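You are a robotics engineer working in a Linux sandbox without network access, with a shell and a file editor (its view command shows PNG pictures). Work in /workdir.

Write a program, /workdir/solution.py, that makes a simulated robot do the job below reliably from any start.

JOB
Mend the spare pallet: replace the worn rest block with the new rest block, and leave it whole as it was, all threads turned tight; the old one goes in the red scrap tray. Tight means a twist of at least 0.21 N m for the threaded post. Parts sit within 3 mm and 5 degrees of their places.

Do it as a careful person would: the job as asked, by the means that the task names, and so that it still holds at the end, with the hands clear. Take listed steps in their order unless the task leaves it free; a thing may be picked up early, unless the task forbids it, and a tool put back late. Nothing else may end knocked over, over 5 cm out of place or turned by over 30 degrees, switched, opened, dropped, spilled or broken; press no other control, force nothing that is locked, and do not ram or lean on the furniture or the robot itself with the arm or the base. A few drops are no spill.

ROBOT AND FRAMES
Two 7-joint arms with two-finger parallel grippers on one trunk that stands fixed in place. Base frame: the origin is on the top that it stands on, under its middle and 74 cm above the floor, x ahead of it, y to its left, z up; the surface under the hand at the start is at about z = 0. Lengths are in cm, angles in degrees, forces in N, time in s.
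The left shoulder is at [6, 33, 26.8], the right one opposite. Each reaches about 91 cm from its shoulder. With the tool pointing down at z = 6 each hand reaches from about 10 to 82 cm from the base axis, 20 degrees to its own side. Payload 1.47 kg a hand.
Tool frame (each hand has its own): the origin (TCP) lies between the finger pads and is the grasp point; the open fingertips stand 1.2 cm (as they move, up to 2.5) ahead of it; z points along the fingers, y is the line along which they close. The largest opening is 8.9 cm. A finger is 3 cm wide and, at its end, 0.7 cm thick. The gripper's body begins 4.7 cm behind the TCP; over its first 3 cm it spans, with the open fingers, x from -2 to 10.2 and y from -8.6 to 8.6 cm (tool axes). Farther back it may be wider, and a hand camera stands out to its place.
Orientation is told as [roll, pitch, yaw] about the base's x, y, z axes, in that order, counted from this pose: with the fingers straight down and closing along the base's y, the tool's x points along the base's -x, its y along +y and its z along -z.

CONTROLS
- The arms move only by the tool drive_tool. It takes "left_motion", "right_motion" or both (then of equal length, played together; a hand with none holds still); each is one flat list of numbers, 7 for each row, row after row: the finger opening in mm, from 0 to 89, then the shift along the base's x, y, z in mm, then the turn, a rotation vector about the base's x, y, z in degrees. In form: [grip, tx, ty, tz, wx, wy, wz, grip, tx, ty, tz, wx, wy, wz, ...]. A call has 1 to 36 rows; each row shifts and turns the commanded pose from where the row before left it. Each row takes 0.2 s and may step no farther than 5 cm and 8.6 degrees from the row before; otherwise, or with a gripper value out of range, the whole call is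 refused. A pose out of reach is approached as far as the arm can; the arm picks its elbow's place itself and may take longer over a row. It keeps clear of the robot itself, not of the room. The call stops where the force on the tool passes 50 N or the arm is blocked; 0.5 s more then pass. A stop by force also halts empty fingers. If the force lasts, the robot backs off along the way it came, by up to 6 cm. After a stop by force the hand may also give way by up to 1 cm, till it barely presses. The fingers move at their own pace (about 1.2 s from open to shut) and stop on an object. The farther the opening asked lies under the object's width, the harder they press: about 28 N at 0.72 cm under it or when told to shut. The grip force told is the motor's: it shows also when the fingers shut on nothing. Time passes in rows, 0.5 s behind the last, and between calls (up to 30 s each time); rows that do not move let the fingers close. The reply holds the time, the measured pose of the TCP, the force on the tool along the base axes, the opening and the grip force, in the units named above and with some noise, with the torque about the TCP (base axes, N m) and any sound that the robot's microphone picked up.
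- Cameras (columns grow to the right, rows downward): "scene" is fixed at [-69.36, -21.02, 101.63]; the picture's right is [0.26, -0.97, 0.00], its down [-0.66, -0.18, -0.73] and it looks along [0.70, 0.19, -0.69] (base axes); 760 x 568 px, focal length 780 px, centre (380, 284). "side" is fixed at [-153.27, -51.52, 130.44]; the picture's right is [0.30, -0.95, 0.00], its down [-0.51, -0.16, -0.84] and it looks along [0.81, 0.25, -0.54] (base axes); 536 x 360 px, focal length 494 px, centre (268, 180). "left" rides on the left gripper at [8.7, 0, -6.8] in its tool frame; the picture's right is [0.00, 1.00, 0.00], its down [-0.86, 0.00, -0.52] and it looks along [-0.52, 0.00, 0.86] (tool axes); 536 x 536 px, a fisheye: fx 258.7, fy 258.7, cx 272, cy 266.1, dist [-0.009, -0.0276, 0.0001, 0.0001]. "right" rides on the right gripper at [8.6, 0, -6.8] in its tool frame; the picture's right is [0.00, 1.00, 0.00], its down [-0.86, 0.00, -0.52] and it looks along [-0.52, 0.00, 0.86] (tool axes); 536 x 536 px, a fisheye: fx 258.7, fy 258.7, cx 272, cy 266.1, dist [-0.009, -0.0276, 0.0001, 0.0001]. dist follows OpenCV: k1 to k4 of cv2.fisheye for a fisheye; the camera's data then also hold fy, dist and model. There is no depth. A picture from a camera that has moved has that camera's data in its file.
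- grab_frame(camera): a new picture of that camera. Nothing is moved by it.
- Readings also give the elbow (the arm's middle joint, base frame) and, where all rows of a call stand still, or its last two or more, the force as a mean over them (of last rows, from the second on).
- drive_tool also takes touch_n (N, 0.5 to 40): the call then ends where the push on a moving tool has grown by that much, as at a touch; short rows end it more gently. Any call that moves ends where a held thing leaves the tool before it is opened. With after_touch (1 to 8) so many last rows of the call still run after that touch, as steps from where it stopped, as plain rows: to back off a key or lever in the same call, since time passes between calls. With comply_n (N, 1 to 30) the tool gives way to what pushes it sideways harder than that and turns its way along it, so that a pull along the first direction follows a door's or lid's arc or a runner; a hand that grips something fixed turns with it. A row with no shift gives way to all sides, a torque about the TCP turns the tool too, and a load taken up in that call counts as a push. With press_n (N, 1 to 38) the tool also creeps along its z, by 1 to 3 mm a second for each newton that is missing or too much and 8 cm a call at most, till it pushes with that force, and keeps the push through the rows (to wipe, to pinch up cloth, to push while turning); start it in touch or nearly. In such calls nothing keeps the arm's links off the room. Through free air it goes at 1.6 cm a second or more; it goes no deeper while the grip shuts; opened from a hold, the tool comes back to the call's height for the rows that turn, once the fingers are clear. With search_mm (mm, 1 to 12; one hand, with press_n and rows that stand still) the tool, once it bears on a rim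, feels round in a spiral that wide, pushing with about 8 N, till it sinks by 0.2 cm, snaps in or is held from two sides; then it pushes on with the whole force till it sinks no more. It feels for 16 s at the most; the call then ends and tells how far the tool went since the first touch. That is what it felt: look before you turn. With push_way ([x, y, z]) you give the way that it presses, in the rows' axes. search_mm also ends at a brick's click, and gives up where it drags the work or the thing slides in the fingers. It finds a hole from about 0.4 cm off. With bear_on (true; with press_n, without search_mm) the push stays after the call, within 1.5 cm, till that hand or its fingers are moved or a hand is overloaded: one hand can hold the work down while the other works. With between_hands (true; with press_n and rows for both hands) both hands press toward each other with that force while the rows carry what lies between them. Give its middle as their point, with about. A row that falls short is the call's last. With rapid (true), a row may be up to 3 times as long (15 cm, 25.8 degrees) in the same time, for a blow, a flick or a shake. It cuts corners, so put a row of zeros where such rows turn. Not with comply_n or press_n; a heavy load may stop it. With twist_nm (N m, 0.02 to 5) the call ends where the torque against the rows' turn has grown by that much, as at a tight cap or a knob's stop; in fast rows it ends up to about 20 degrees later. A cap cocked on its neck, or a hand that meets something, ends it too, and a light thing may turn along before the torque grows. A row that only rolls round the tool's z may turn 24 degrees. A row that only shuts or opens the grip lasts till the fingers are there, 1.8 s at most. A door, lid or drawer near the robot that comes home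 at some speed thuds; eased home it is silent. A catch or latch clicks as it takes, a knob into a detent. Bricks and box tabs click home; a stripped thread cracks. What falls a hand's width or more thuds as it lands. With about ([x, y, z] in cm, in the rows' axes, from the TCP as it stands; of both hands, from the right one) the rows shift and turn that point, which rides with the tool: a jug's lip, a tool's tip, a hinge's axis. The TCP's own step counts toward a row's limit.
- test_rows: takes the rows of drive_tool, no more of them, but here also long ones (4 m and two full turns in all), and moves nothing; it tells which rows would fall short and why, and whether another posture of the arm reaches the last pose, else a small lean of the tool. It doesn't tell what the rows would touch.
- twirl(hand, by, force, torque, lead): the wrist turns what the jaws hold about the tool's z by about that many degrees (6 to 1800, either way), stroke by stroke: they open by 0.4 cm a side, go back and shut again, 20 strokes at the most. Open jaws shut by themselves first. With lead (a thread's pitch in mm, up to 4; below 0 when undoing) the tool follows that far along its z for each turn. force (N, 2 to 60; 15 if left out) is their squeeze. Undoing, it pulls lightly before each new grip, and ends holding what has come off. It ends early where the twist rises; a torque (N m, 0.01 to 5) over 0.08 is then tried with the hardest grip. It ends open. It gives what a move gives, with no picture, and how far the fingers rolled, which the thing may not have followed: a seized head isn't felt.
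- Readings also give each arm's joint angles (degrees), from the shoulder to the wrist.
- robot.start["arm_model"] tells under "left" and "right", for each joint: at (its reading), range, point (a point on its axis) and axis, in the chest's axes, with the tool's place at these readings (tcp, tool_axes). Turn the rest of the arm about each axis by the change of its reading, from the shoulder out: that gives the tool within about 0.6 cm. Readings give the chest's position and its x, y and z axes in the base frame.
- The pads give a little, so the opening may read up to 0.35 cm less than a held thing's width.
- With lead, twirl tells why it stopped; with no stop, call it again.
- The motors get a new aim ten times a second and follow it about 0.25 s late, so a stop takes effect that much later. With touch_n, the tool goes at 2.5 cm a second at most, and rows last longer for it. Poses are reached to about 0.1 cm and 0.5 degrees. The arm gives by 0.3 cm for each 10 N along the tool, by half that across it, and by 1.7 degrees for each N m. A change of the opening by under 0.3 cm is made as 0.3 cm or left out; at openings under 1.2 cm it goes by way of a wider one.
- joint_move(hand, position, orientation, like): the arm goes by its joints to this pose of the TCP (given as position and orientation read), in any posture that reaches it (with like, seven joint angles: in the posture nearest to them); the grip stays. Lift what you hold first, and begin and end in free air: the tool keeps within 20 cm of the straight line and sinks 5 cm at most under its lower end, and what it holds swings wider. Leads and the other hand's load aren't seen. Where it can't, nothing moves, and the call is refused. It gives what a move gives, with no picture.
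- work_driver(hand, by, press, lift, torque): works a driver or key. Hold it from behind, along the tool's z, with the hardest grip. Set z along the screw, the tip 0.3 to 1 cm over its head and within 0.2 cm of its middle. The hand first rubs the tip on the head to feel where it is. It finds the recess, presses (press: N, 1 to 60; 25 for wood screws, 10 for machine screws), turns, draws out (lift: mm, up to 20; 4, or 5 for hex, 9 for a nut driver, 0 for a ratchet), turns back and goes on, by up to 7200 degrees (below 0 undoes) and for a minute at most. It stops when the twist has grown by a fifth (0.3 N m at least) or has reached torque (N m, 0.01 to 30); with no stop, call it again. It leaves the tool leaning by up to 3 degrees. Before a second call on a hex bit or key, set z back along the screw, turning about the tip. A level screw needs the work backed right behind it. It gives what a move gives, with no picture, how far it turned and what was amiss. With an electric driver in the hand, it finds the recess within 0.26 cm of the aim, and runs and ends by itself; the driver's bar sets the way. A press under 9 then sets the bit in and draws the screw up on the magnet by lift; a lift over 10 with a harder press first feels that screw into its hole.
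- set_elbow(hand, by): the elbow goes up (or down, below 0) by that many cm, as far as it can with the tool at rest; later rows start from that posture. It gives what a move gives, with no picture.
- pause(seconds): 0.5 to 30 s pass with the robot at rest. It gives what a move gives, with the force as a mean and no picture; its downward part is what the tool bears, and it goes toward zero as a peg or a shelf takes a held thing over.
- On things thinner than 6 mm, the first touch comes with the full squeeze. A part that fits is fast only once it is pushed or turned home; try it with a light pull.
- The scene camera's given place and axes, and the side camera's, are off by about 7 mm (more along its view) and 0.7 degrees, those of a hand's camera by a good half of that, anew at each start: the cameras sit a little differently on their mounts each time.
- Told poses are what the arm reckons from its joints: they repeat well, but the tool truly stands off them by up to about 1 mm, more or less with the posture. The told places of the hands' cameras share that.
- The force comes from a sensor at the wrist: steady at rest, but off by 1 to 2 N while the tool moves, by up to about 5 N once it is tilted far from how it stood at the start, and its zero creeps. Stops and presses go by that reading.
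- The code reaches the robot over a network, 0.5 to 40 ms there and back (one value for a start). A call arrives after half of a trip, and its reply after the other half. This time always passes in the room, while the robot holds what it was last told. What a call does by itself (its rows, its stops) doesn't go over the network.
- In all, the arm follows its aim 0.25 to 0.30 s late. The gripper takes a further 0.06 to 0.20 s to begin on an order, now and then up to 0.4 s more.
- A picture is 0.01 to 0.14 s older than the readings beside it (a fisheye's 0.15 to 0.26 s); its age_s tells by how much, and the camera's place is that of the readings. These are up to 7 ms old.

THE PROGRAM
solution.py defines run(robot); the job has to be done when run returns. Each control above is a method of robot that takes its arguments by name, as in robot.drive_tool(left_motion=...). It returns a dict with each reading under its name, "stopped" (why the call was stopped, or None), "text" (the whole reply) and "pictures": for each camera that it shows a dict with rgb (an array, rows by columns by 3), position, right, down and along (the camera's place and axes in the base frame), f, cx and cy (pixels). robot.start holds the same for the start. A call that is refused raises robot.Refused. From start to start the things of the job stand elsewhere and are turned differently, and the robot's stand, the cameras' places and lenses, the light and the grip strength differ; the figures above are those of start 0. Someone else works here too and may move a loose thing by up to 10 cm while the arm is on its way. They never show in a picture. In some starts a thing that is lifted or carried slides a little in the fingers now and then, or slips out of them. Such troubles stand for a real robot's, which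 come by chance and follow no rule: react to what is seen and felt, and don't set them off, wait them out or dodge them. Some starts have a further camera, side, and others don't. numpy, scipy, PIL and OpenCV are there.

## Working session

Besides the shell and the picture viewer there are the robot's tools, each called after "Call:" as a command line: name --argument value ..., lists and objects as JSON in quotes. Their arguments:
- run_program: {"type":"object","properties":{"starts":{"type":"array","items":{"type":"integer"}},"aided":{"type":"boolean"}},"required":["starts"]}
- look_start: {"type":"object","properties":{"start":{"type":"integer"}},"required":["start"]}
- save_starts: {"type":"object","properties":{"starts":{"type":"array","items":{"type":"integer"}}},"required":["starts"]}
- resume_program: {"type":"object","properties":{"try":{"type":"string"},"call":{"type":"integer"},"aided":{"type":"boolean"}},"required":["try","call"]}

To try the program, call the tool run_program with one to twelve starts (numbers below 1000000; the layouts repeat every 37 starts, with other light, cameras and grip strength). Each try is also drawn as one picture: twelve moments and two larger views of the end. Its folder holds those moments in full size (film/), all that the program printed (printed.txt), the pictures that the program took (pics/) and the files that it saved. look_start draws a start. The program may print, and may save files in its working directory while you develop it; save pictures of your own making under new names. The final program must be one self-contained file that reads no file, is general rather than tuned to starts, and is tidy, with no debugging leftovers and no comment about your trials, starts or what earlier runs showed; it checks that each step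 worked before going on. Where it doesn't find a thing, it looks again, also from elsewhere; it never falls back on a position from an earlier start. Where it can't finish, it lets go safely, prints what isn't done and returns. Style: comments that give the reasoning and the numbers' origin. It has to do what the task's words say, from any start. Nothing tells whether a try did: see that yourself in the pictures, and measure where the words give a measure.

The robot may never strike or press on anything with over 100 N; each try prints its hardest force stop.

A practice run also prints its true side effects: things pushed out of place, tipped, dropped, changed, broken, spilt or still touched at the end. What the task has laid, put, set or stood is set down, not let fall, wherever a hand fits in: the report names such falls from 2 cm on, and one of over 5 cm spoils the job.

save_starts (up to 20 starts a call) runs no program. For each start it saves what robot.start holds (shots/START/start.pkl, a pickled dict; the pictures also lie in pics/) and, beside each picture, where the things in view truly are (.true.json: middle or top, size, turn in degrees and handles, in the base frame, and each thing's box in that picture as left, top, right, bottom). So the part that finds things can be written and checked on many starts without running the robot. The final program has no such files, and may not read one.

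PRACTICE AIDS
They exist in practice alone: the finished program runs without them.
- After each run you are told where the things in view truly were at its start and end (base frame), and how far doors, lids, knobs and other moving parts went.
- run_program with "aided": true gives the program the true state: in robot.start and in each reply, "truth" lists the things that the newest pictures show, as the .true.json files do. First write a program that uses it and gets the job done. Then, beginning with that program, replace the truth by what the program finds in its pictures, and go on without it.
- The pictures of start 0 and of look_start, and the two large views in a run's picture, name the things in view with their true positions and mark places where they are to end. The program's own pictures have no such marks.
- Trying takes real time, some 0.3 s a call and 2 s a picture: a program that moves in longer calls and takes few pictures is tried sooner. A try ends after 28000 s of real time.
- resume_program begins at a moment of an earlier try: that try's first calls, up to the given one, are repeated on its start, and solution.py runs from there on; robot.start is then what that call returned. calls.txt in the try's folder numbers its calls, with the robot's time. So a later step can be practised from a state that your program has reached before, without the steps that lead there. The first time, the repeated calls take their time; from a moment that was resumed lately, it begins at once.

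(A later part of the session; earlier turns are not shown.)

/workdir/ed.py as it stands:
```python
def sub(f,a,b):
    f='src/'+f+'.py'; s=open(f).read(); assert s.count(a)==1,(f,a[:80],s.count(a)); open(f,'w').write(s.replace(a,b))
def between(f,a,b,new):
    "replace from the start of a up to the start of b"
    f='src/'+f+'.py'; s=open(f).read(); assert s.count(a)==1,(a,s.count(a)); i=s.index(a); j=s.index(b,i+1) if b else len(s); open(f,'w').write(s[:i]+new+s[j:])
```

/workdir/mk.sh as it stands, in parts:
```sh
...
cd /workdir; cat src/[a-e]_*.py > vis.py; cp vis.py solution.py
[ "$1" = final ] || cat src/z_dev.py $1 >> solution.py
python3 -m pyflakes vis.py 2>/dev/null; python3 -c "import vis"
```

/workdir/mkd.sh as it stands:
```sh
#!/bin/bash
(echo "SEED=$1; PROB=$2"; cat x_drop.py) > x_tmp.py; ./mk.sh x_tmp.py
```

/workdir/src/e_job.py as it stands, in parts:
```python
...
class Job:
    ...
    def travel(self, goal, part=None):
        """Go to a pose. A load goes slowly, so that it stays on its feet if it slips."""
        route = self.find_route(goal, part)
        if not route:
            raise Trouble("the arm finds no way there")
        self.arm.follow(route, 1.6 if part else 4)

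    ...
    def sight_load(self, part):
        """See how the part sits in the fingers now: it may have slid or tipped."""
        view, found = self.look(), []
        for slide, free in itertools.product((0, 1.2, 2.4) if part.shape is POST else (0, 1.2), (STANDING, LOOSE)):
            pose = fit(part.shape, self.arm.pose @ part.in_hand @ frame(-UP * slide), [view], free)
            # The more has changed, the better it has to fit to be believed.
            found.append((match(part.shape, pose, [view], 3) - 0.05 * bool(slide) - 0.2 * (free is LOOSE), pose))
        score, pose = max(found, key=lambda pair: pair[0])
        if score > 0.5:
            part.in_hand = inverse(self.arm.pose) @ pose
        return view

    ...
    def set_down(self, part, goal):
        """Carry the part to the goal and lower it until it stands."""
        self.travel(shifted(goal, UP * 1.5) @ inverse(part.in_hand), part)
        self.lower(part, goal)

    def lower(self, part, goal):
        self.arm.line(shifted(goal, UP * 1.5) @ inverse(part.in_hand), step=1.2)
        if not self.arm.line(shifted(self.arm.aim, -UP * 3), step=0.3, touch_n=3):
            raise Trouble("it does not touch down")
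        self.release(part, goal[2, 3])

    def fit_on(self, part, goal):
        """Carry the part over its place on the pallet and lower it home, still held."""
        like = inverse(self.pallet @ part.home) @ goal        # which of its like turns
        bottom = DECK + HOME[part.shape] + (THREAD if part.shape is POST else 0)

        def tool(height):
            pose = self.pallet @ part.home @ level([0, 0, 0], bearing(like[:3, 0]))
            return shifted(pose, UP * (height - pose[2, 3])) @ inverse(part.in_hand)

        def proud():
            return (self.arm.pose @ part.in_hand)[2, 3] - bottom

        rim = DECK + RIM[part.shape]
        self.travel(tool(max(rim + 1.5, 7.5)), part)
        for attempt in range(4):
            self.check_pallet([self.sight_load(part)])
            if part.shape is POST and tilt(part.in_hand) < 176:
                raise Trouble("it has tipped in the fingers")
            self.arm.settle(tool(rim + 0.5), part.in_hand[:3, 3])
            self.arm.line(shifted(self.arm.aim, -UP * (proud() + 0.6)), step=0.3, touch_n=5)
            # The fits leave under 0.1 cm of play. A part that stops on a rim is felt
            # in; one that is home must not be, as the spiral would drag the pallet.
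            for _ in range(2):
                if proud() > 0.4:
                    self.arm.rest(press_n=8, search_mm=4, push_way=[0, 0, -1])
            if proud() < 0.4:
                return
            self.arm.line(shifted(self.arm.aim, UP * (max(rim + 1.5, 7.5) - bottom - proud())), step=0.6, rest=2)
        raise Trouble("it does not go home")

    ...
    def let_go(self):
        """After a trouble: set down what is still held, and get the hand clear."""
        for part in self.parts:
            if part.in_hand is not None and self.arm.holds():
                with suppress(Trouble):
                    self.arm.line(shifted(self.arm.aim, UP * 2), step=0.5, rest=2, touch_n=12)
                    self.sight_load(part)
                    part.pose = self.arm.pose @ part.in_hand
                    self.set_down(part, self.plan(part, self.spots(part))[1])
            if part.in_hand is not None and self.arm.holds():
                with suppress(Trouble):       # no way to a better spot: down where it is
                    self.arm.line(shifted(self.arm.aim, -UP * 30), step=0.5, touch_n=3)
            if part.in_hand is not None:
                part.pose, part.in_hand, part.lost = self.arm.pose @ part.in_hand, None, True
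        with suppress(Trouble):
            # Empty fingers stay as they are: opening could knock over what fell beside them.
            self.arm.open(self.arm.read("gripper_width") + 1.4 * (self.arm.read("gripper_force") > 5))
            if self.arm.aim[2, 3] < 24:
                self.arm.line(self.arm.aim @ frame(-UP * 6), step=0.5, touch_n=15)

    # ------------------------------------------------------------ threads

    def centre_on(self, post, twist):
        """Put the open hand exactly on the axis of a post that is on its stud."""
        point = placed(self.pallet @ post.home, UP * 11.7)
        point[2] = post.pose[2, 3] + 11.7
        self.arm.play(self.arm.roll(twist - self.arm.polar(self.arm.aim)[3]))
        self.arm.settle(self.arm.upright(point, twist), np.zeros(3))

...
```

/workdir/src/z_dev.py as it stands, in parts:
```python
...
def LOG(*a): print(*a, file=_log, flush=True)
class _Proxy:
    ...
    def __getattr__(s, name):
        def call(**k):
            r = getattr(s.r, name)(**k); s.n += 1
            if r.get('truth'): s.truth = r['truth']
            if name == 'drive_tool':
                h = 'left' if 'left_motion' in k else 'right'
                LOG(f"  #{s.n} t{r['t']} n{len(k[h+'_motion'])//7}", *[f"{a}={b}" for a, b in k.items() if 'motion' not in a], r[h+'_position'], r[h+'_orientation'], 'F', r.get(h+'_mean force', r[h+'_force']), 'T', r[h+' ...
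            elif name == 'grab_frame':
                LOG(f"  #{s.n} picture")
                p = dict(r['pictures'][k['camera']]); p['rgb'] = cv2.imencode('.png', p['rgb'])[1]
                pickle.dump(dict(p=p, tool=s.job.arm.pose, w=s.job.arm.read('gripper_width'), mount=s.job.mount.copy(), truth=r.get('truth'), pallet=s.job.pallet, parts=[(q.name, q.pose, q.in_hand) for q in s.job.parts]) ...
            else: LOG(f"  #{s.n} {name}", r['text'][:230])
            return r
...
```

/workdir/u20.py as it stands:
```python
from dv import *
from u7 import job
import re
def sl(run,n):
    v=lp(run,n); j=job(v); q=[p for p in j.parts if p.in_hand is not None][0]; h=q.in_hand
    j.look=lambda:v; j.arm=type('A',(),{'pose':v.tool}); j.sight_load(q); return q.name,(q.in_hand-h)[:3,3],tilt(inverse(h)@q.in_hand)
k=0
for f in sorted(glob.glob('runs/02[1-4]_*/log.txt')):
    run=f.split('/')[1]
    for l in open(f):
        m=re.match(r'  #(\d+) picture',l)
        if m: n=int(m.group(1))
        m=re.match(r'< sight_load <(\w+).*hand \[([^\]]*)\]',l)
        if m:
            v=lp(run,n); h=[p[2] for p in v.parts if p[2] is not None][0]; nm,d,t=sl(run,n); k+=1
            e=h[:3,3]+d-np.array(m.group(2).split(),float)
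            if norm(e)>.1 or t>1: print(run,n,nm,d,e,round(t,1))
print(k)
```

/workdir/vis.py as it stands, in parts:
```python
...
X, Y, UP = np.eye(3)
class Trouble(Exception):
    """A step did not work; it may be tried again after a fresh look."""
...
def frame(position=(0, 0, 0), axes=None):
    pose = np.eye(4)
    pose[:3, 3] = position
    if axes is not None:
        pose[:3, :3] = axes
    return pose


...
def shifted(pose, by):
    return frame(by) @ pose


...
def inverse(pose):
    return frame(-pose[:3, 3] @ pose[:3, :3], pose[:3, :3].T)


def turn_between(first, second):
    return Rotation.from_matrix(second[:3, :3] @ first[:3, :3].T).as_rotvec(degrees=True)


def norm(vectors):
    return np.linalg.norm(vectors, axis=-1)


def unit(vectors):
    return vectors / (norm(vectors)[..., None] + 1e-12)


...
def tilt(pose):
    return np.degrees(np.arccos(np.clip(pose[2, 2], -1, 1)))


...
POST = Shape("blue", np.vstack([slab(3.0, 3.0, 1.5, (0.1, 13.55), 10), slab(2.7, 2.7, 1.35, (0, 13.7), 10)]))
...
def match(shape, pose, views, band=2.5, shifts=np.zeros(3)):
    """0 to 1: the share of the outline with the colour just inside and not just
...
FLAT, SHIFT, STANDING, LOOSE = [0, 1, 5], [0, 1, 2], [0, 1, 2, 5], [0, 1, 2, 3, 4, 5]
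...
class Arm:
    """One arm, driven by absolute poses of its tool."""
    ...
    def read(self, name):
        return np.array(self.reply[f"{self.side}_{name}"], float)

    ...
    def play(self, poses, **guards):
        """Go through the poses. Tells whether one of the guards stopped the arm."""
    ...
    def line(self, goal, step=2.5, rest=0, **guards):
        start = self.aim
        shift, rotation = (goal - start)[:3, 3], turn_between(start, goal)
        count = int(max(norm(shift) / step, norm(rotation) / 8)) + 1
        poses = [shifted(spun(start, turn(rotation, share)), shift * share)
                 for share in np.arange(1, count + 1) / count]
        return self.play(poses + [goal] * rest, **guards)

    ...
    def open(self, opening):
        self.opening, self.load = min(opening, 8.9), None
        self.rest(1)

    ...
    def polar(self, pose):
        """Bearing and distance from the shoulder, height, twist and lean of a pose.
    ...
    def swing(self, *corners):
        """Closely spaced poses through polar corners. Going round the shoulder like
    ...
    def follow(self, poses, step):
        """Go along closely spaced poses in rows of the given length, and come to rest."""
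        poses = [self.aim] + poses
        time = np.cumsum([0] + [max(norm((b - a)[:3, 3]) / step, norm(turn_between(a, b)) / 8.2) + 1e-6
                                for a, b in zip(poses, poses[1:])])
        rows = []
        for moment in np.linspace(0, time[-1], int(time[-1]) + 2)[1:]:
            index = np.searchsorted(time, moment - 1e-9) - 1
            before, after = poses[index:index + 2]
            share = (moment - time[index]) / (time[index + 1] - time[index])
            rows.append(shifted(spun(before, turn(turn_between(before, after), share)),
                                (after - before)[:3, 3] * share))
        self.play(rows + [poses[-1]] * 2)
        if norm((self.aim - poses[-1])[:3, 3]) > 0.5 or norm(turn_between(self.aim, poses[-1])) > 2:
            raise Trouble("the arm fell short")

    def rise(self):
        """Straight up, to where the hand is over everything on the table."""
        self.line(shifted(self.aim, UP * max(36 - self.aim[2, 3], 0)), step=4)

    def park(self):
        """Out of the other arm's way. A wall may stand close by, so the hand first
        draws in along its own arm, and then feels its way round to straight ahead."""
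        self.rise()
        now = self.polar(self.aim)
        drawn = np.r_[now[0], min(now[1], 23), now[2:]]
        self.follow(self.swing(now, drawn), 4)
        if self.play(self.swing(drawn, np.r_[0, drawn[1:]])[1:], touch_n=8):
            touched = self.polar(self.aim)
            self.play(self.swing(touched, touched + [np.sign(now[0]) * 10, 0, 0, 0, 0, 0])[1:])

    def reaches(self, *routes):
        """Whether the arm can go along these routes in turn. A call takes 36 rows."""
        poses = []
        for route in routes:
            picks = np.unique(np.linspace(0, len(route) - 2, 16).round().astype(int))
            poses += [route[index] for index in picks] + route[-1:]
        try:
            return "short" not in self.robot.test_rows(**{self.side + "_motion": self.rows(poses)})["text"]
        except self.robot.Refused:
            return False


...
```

```bash
cd /workdir && python3 - <<'E'
from ed import *
sub('e_job','''            found.append((match(part.shape, pose, [view], 3) - 0.05 * bool(slide) - 0.2 * (free is LOOSE), pose))
''','''            doubt = 0.05 * bool(slide) + (free is LOOSE) * (0.08 if part.shape is POST else 0.2)
            found.append((match(part.shape, pose, [view], 3) - doubt, pose))
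''')
sub('e_job','''            if part.shape is POST and tilt(part.in_hand) < 176:
                raise Trouble("it has tipped in the fingers")
''','''            if part.shape is POST and (tilt(part.in_hand) < 177 or norm(part.in_hand[:2, 3]) > 1):
                raise Trouble("it sits too far askew in the fingers to be turned")
''')
sub('e_job','''        self.travel(shifted(goal, UP * 1.5) @ inverse(part.in_hand), part)
        self.lower(part, goal)
''','''        self.travel(shifted(goal, UP * 1.5) @ inverse(part.in_hand), part)
        self.sight_load(part)
        self.lower(part, goal)
''')
sub('d_arm','''            raise Trouble("the arm fell short")
''','''            raise Trouble("the arm fell short")
        self.raise_elbow()

    def raise_elbow(self):
        """As the hand turns, the elbow drifts aside: toward the room, and in the end
        into postures that the arm cannot get out of."""
        out = unit((self.aim[:3, 3] - self.shoulder) * [1, 1, 0])
        if abs(np.cross(out, self.read("elbow") - self.shoulder)[2]) > 12:
            with suppress(self.robot.Refused):
                self.reply = self.robot.set_elbow(hand=self.side, by=30)
''')
between('e_job','''        with suppress(Trouble):
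            # Empty fingers stay''','    # ------------------------------------------------------------ threads','''        with suppress(Trouble):
            # Empty fingers stay as they are: opening could knock over what fell beside them.
            self.arm.open(self.arm.read("gripper_width") + 1.4 * (self.arm.read("gripper_force") > 5))
            if self.arm.aim[2, 3] < 24:
                self.arm.withdraw()

''')
sub('d_arm','''    def park(self):''','''    def withdraw(self):
        """Feel the way back out of a tight place. An arm that is then too folded to
        go straight up rights the hand and stretches as it goes."""
        self.line(self.aim @ frame(-UP * 6), step=0.5, touch_n=15)
        self.raise_elbow()
        if not self.reaches([shifted(self.aim, UP * 10)]):
            now = self.polar(self.aim)
            for out in (0, 6, -6):
                route = self.swing(now, np.r_[now[:4] + [0, out, 10, 0], 0, 0])[1:]
                if self.reaches(route):
                    self.play(route, touch_n=8)
                    return

    def park(self):''')
sub('d_arm','picks = np.unique(np.linspace(0, len(route) - 2, 16).round().astype(int))\n            poses += [route[index] for index in picks] + route[-1:]','picks = np.unique(np.linspace(0, len(route) - 1, 17).round().astype(int))\n            poses += [route[index] for index in picks]')
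s=open('src/z_dev.py').read()
s=s.replace("""'q', [round(q) for q in r[h+'_joint angles']],""","""'q', [round(q) for q in r[h+'_joint angles']], 'e', [round(q) for q in r[h+'_elbow']],""")
s=s.replace("""            else: LOG(""","""            elif name == 'set_elbow':
                h = k['hand']; LOG(f"  #{s.n} ELBOW t{r['t']}", r[h+'_position'], r[h+'_orientation'], 'q', [round(q) for q in r[h+'_joint angles']], 'e', r[h+'_elbow'], r['stopped'], r['text'][:100].replace('\\n', ' '))
            else: LOG(""")
s+='''
_follow = Arm.follow
def _f2(self, *a):
    _follow(self, *a); LOG('drift', (self.pose - self.aim)[:3, 3], turn_between(self.aim, self.pose))
Arm.follow = _f2
'''
open('src/z_dev.py','w').write(s)
E
grep -n "way_out\|ways_in" src/e_job.py; ./mk.sh; python3 u20.py; ./mkd.sh 1 "(0.35,0.5,0.5,0.5,0.5,0.35)"
```

```text
395:        hand, ways_in, failures = hand_points(self.arm.opening), {}, 0
397:            if grip not in ways_in:
399:                ways_in[grip] = next((route + [start] for route in routes[:3]
401:            if ways_in[grip] is None:
405:            way_out = [end @ frame(-UP * 9), shifted(end @ frame(-UP * 9), UP * 8)]
406:            if any(self.arm.reaches(ways_in[grip], route, way_out) for route in routes[:3]):
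022_start16 225 post [-0.13 -0.18  2.08] [ 0.09  0.   -0.76] 0.1
022_start16 275 post [-0.09  0.01 -0.02] [-0.13 -0.    0.08] 0.2
023_start25 70 post [-0.6  -1.43  2.64] [-0.6  -1.43  2.64] 8.3
023_start31 72 post [-6.02 -0.29  0.8 ] [-6.02 -0.29  0.8 ] 22.7
88
```

```bash
cd /workdir && wc -l src/*.py && cat mk.sh mkd.sh && cat src/a_head.py src/d_arm.py
```

```text
  155 src/a_head.py
  381 src/b_vis.py
  117 src/c_room.py
  194 src/d_arm.py
  811 src/e_job.py
   70 src/z_dev.py
 1728 total
#!/bin/bash
cd /workdir; cat src/[a-e]_*.py > vis.py; cp vis.py solution.py
[ "$1" = final ] || cat src/z_dev.py $1 >> solution.py
python3 -m pyflakes vis.py 2>/dev/null; python3 -c "import vis"
#!/bin/bash
(echo "SEED=$1; PROB=$2"; cat x_drop.py) > x_tmp.py; ./mk.sh x_tmp.py
"""Mend the spare pallet: swap its worn rest block for the new one.

The leaflet gives the build: the block sits on two dowels, the keeper plate goes
over the block and two studs, and two posts screw onto the studs. So the arm on
the pallet's side takes off posts and keeper, stands them on bare table, sets the
worn block down in the tray, and builds the pallet up again round the new block.

Everything is found in the pictures, anew before each grip and each fit. Lengths
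are in cm, angles in degrees, forces in N; poses are 4 x 4 matrices in the base
frame. The sizes of the parts are measured ones.
"""
import itertools
from contextlib import suppress

import cv2
import numpy as np
from scipy import ndimage
from scipy.optimize import least_squares
from scipy.spatial.transform import Rotation

X, Y, UP = np.eye(3)


class Trouble(Exception):
    """A step did not work; it may be tried again after a fresh look."""


class GiveUp(Exception):
    """The job cannot be finished."""


# ---------------------------------------------------------------- geometry

def turn(axis, degrees):
    return cv2.Rodrigues(np.radians(np.asarray(axis, float) * degrees))[0]


def frame(position=(0, 0, 0), axes=None):
    pose = np.eye(4)
    pose[:3, 3] = position
    if axes is not None:
        pose[:3, :3] = axes
    return pose


def level(position, yaw):
    return frame(position, turn(UP, yaw))


def nudge(six):
    """The pose for a shift and a rotation vector."""
    return frame(six[:3], turn(six[3:], 1))


def shifted(pose, by):
    return frame(by) @ pose


def spun(pose, rotation, about=None):
    """The pose turned about a point, by default its own origin."""
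    about = pose[:3, 3] if about is None else about
    return frame(about, rotation) @ frame(-about) @ pose


def placed(pose, points):
    return np.asarray(points) @ pose[:3, :3].T + pose[:3, 3]


def inverse(pose):
    return frame(-pose[:3, 3] @ pose[:3, :3], pose[:3, :3].T)


def turn_between(first, second):
    return Rotation.from_matrix(second[:3, :3] @ first[:3, :3].T).as_rotvec(degrees=True)


def norm(vectors):
    return np.linalg.norm(vectors, axis=-1)


def unit(vectors):
    return vectors / (norm(vectors)[..., None] + 1e-12)


def wrap(degrees):
    return (degrees + 180) % 360 - 180


def bearing(vector):
    return np.degrees(np.arctan2(vector[1], vector[0]))


def heading(degrees):
    return turn(UP, degrees)[:, 0]


def tilt(pose):
    return np.degrees(np.arccos(np.clip(pose[2, 2], -1, 1)))


def gap(first, second):
    """The level distance between two poses."""
    return norm(first[:2, 3] - second[:2, 3])


def lattice(xs, ys, zs):
    return np.stack(np.meshgrid(xs, ys, zs, indexing="ij"), -1)


def square(centre, reach, step, heights):
    offsets = np.arange(-reach, reach + step / 2, step)
    return lattice(centre[0] + offsets, centre[1] + offsets, heights)


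def slab(length, width, corner, heights, facets=1):
    """Vertices of an upright prism whose corners are cut off in so many facets."""
    angles = np.radians(np.linspace(0, 90, facets + 1))
    quarter = [length / 2 - corner, width / 2 - corner] + corner * np.c_[np.cos(angles), np.sin(angles)]
    return np.array([(x * sx, y * sy, z) for x, y in quarter
                     for sx in (1, -1) for sy in (1, -1) for z in heights])


# ---------------------------------------------------------------- the things

class Shape:
    """A thing as convex pieces of one colour. Its origin is the middle of its
    underside, its x runs along its length; all are alike after half a turn."""

    def __init__(self, colour, *pieces):
        self.colour, self.pieces = colour, pieces
        self.vertices = np.vstack(pieces)
        self.size = np.ptp(self.vertices, axis=0)
        self.middle = UP * self.size[2] / 2
        self.core = np.vstack([
            piece.mean(0) + lattice(*[(-0.3, 0, 0.3)] * 3).reshape(-1, 3) * np.ptp(piece, axis=0)
            for piece in pieces])


POST = Shape("blue", np.vstack([slab(3.0, 3.0, 1.5, (0.1, 13.55), 10), slab(2.7, 2.7, 1.35, (0, 13.7), 10)]))
KEEPER = Shape("brass", slab(16.0, 5.4, 0.7, (0, 1.0), 3))
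BLOCK = Shape("black", slab(7.2, 5.2, 0.35, (0, 1.2)),
              np.vstack([slab(5.4, 3.4, 0.35, (1.2, 6.25)), slab(4.7, 2.7, 0, (6.6,))]))
TRAY = Shape("red", slab(15.0, 13.0, 1.0, (0, 5.0), 3))
FLOOR = 0.4               # the height of the tray's floor

# The pallet's frame is the block's seat on the deck, with x through both studs
# and y toward the brass bar. The four black holes in the deck's corners show
# where it is even when it is stripped.
DECK = 2.4
PALLET_MIDDLE = np.array([0, 5.25, 0])
HOLES = PALLET_MIDDLE + np.array([(x, y, 0) for x in (-13.2, 13.2) for y in (-7.45, 7.45)])
HOLE_RADIUS = 0.5
STUDS = (-6.0, 6.0)
BAR, BAR_SIZE = np.array([0, 10.5, 0]), (17, 4, 1.4)
RESTS = np.array([0, DECK])       # what things stand on


# ---------------------------------------------------------------- moving

DOWN = np.diag([-1.0, 1.0, -1.0])     # the tool's axes at orientation [0, 0, 0]
MAX_TWIST = 135   # either side of the hand's natural yaw; beyond it the elbow swings wide


class Arm:
    """One arm, driven by absolute poses of its tool."""

    def __init__(self, robot, side):
        self.robot, self.side, self.reply = robot, side, robot.start
        self.shoulder = np.array([6.0, 33.0 if side == "left" else -33.0, 0])
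        self.aim, self.opening = self.pose, self.read("gripper_width")
        self.load = None      # the width of what it holds

    def read(self, name):
        return np.array(self.reply[f"{self.side}_{name}"], float)

    @property
    def pose(self):
        axes = Rotation.from_euler("xyz", self.read("orientation"), degrees=True).as_matrix()
        return frame(self.read("position"), axes @ DOWN)

    def holds(self):
        # A firm grip reads 22 to 29 N, fingers with nothing between them none.
        return (self.load is not None and self.read("gripper_force") > 10
                and abs(self.read("gripper_width") - self.load) < 0.4)

    def rows(self, poses):
        rows = []
        for before, pose in zip([self.aim] + poses, poses):
            rows += [np.clip(self.opening * 10, 0, 89), *(pose - before)[:3, 3] * 10, *turn_between(before, pose)]
        return [float(value) for value in rows]

    def play(self, poses, **guards):
        """Go through the poses. Tells whether one of the guards stopped the arm."""
        stopped = None
        while poses and not stopped:
            now, poses = poses[:36], poses[36:]
            try:
                self.reply = self.robot.drive_tool(**{self.side + "_motion": self.rows(now)}, **guards)
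            except self.robot.Refused as refusal:
                raise Trouble(f"the move was refused ({refusal})") from None
            stopped = self.reply["stopped"]
            # The next rows start where the last ones aimed, unless the arm did not get there.
            short = norm((self.pose - now[-1])[:3, 3]) > 1 or norm(turn_between(self.pose, now[-1])) > 4
            self.aim = self.pose if stopped or short or "press_n" in guards else now[-1]
            if self.load is not None and not self.holds():
                raise Trouble("it slipped out of the fingers")
        if stopped and not guards:
            raise Trouble("the arm was stopped: " + stopped)
        return bool(stopped)

    def line(self, goal, step=2.5, rest=0, **guards):
        start = self.aim
        shift, rotation = (goal - start)[:3, 3], turn_between(start, goal)
        count = int(max(norm(shift) / step, norm(rotation) / 8)) + 1
        poses = [shifted(spun(start, turn(rotation, share)), shift * share)
                 for share in np.arange(1, count + 1) / count]
        return self.play(poses + [goal] * rest, **guards)

    def rest(self, rows=3, **guards):
        return self.play([self.aim] * rows, **guards)

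    def lift(self):
        """The upward force on the tool, as a mean over the last rows at rest."""
        return self.read("mean force")[2]

    def open(self, opening):
        self.opening, self.load = min(opening, 8.9), None
        self.rest(1)

    def grip(self, width):
        """Squeeze fully (that takes 0.72 cm under the width), but no farther, so
        that fingers that lose their load do not sweep it aside."""
        self.opening = width - 1.0
        self.rest(3)
        self.load = width
        if not self.holds():
            self.load = None
            raise Trouble("the fingers did not close on it")

    def roll(self, degrees, rise=0.0):
        """Poses that turn the tool about the upright through its TCP."""
        count = int(abs(degrees) / 23.5) + 1      # such rows may turn 24 degrees
        return [shifted(spun(self.aim, turn(UP, degrees * share)), UP * rise * share)
                for share in np.arange(1, count + 1) / count]

    def settle(self, goal, point):
        """Bring the tool to the goal more exactly than the 0.1 cm and 0.5 degrees
        of a plain move, judged at a point in its frame. Friction in the joints
        leaves the same error after the same approach, so each try comes from above."""
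        aim = goal
        self.line(shifted(aim, UP * 0.8))
        for attempt in range(3):
            self.play([shifted(aim, UP * 0.8)] * (2 * bool(attempt)) + [shifted(aim, UP * 0.4), aim, aim])
            miss = placed(goal, point) - placed(self.pose, point)
            if norm(miss[:2]) < 0.04 and norm(turn_between(self.pose, goal)) < 0.45:
                break
            aim = goal @ inverse(self.pose) @ aim

    def polar(self, pose):
        """Bearing and distance from the shoulder, height, twist and lean of a pose.
        At twist 0 the camera is on the far side, and joint 7 mid-range."""
        out = pose[:3, 3] - self.shoulder
        back = -pose[:3, 2]
        lean = unit(np.cross(UP, back)) * np.degrees(np.arccos(np.clip(back[2], -1, 1)))
        twist = wrap(bearing(turn(lean, -1) @ pose[:3, 0]) - bearing(out))
        return np.array([bearing(out), norm(out[:2]), out[2], twist, *(turn(UP, -bearing(out)) @ lean)[:2]])

    def unpolar(self, way, distance, height, twist, *lean):
        axes = turn(UP, way) @ turn([*lean, 0], 1) @ turn(UP, twist + 180) @ DOWN
        return frame(self.shoulder + heading(way) * distance + UP * height, axes)

    def upright(self, point, twist=0):
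        """The tool straight down at a point."""
        out = point - self.shoulder
        return self.unpolar(bearing(out), norm(out[:2]), out[2], twist, 0, 0)

    def swing(self, *corners):
        """Closely spaced poses through polar corners. Going round the shoulder like
        this keeps the elbow up and the wrist unwound."""
        poses = [self.unpolar(*corners[0])]
        for start, goal in zip(corners, corners[1:]):
            # Fine enough that no point of the hand jumps more than about 2 cm.
            count = int(np.max(np.abs(goal - start) / [3, 2, 3, 10, 5, 5])) + 1
            poses += [self.unpolar(*values) for values in np.linspace(start, goal, count + 1)[1:]]
        return poses

    def follow(self, poses, step):
        """Go along closely spaced poses in rows of the given length, and come to rest."""
        poses = [self.aim] + poses
        time = np.cumsum([0] + [max(norm((b - a)[:3, 3]) / step, norm(turn_between(a, b)) / 8.2) + 1e-6
                                for a, b in zip(poses, poses[1:])])
        rows = []
        for moment in np.linspace(0, time[-1], int(time[-1]) + 2)[1:]:
            index = np.searchsorted(time, moment - 1e-9) - 1
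            before, after = poses[index:index + 2]
            share = (moment - time[index]) / (time[index + 1] - time[index])
            rows.append(shifted(spun(before, turn(turn_between(before, after), share)),
                                (after - before)[:3, 3] * share))
        self.play(rows + [poses[-1]] * 2)
        if norm((self.aim - poses[-1])[:3, 3]) > 0.5 or norm(turn_between(self.aim, poses[-1])) > 2:
            raise Trouble("the arm fell short")
        self.raise_elbow()

    def raise_elbow(self):
        """As the hand turns, the elbow drifts aside: toward the room, and in the end
        into postures that the arm cannot get out of."""
        out = unit((self.aim[:3, 3] - self.shoulder) * [1, 1, 0])
        if abs(np.cross(out, self.read("elbow") - self.shoulder)[2]) > 12:
            with suppress(self.robot.Refused):
                self.reply = self.robot.set_elbow(hand=self.side, by=30)

    def rise(self):
        """Straight up, to where the hand is over everything on the table."""
        self.line(shifted(self.aim, UP * max(36 - self.aim[2, 3], 0)), step=4)

    def withdraw(self):
        """Feel the way back out of a tight place. An arm that is then too folded to
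        go straight up rights the hand and stretches as it goes."""
        self.line(self.aim @ frame(-UP * 6), step=0.5, touch_n=15)
        self.raise_elbow()
        if not self.reaches([shifted(self.aim, UP * 10)]):
            now = self.polar(self.aim)
            for out in (0, 6, -6):
                route = self.swing(now, np.r_[now[:4] + [0, out, 10, 0], 0, 0])[1:]
                if self.reaches(route):
                    self.play(route, touch_n=8)
                    return

    def park(self):
        """Out of the other arm's way. A wall may stand close by, so the hand first
        draws in along its own arm, and then feels its way round to straight ahead."""
        self.rise()
        now = self.polar(self.aim)
        drawn = np.r_[now[0], min(now[1], 23), now[2:]]
        self.follow(self.swing(now, drawn), 4)
        if self.play(self.swing(drawn, np.r_[0, drawn[1:]])[1:], touch_n=8):
            touched = self.polar(self.aim)
            self.play(self.swing(touched, touched + [np.sign(now[0]) * 10, 0, 0, 0, 0, 0])[1:])

    def reaches(self, *routes):
        """Whether the arm can go along these routes in turn. A call takes 36 rows."""
        poses = []
        for route in routes:
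            picks = np.unique(np.linspace(0, len(route) - 1, 17).round().astype(int))
            poses += [route[index] for index in picks]
        try:
            return "short" not in self.robot.test_rows(**{self.side + "_motion": self.rows(poses)})["text"]
        except self.robot.Refused:
            return False
```

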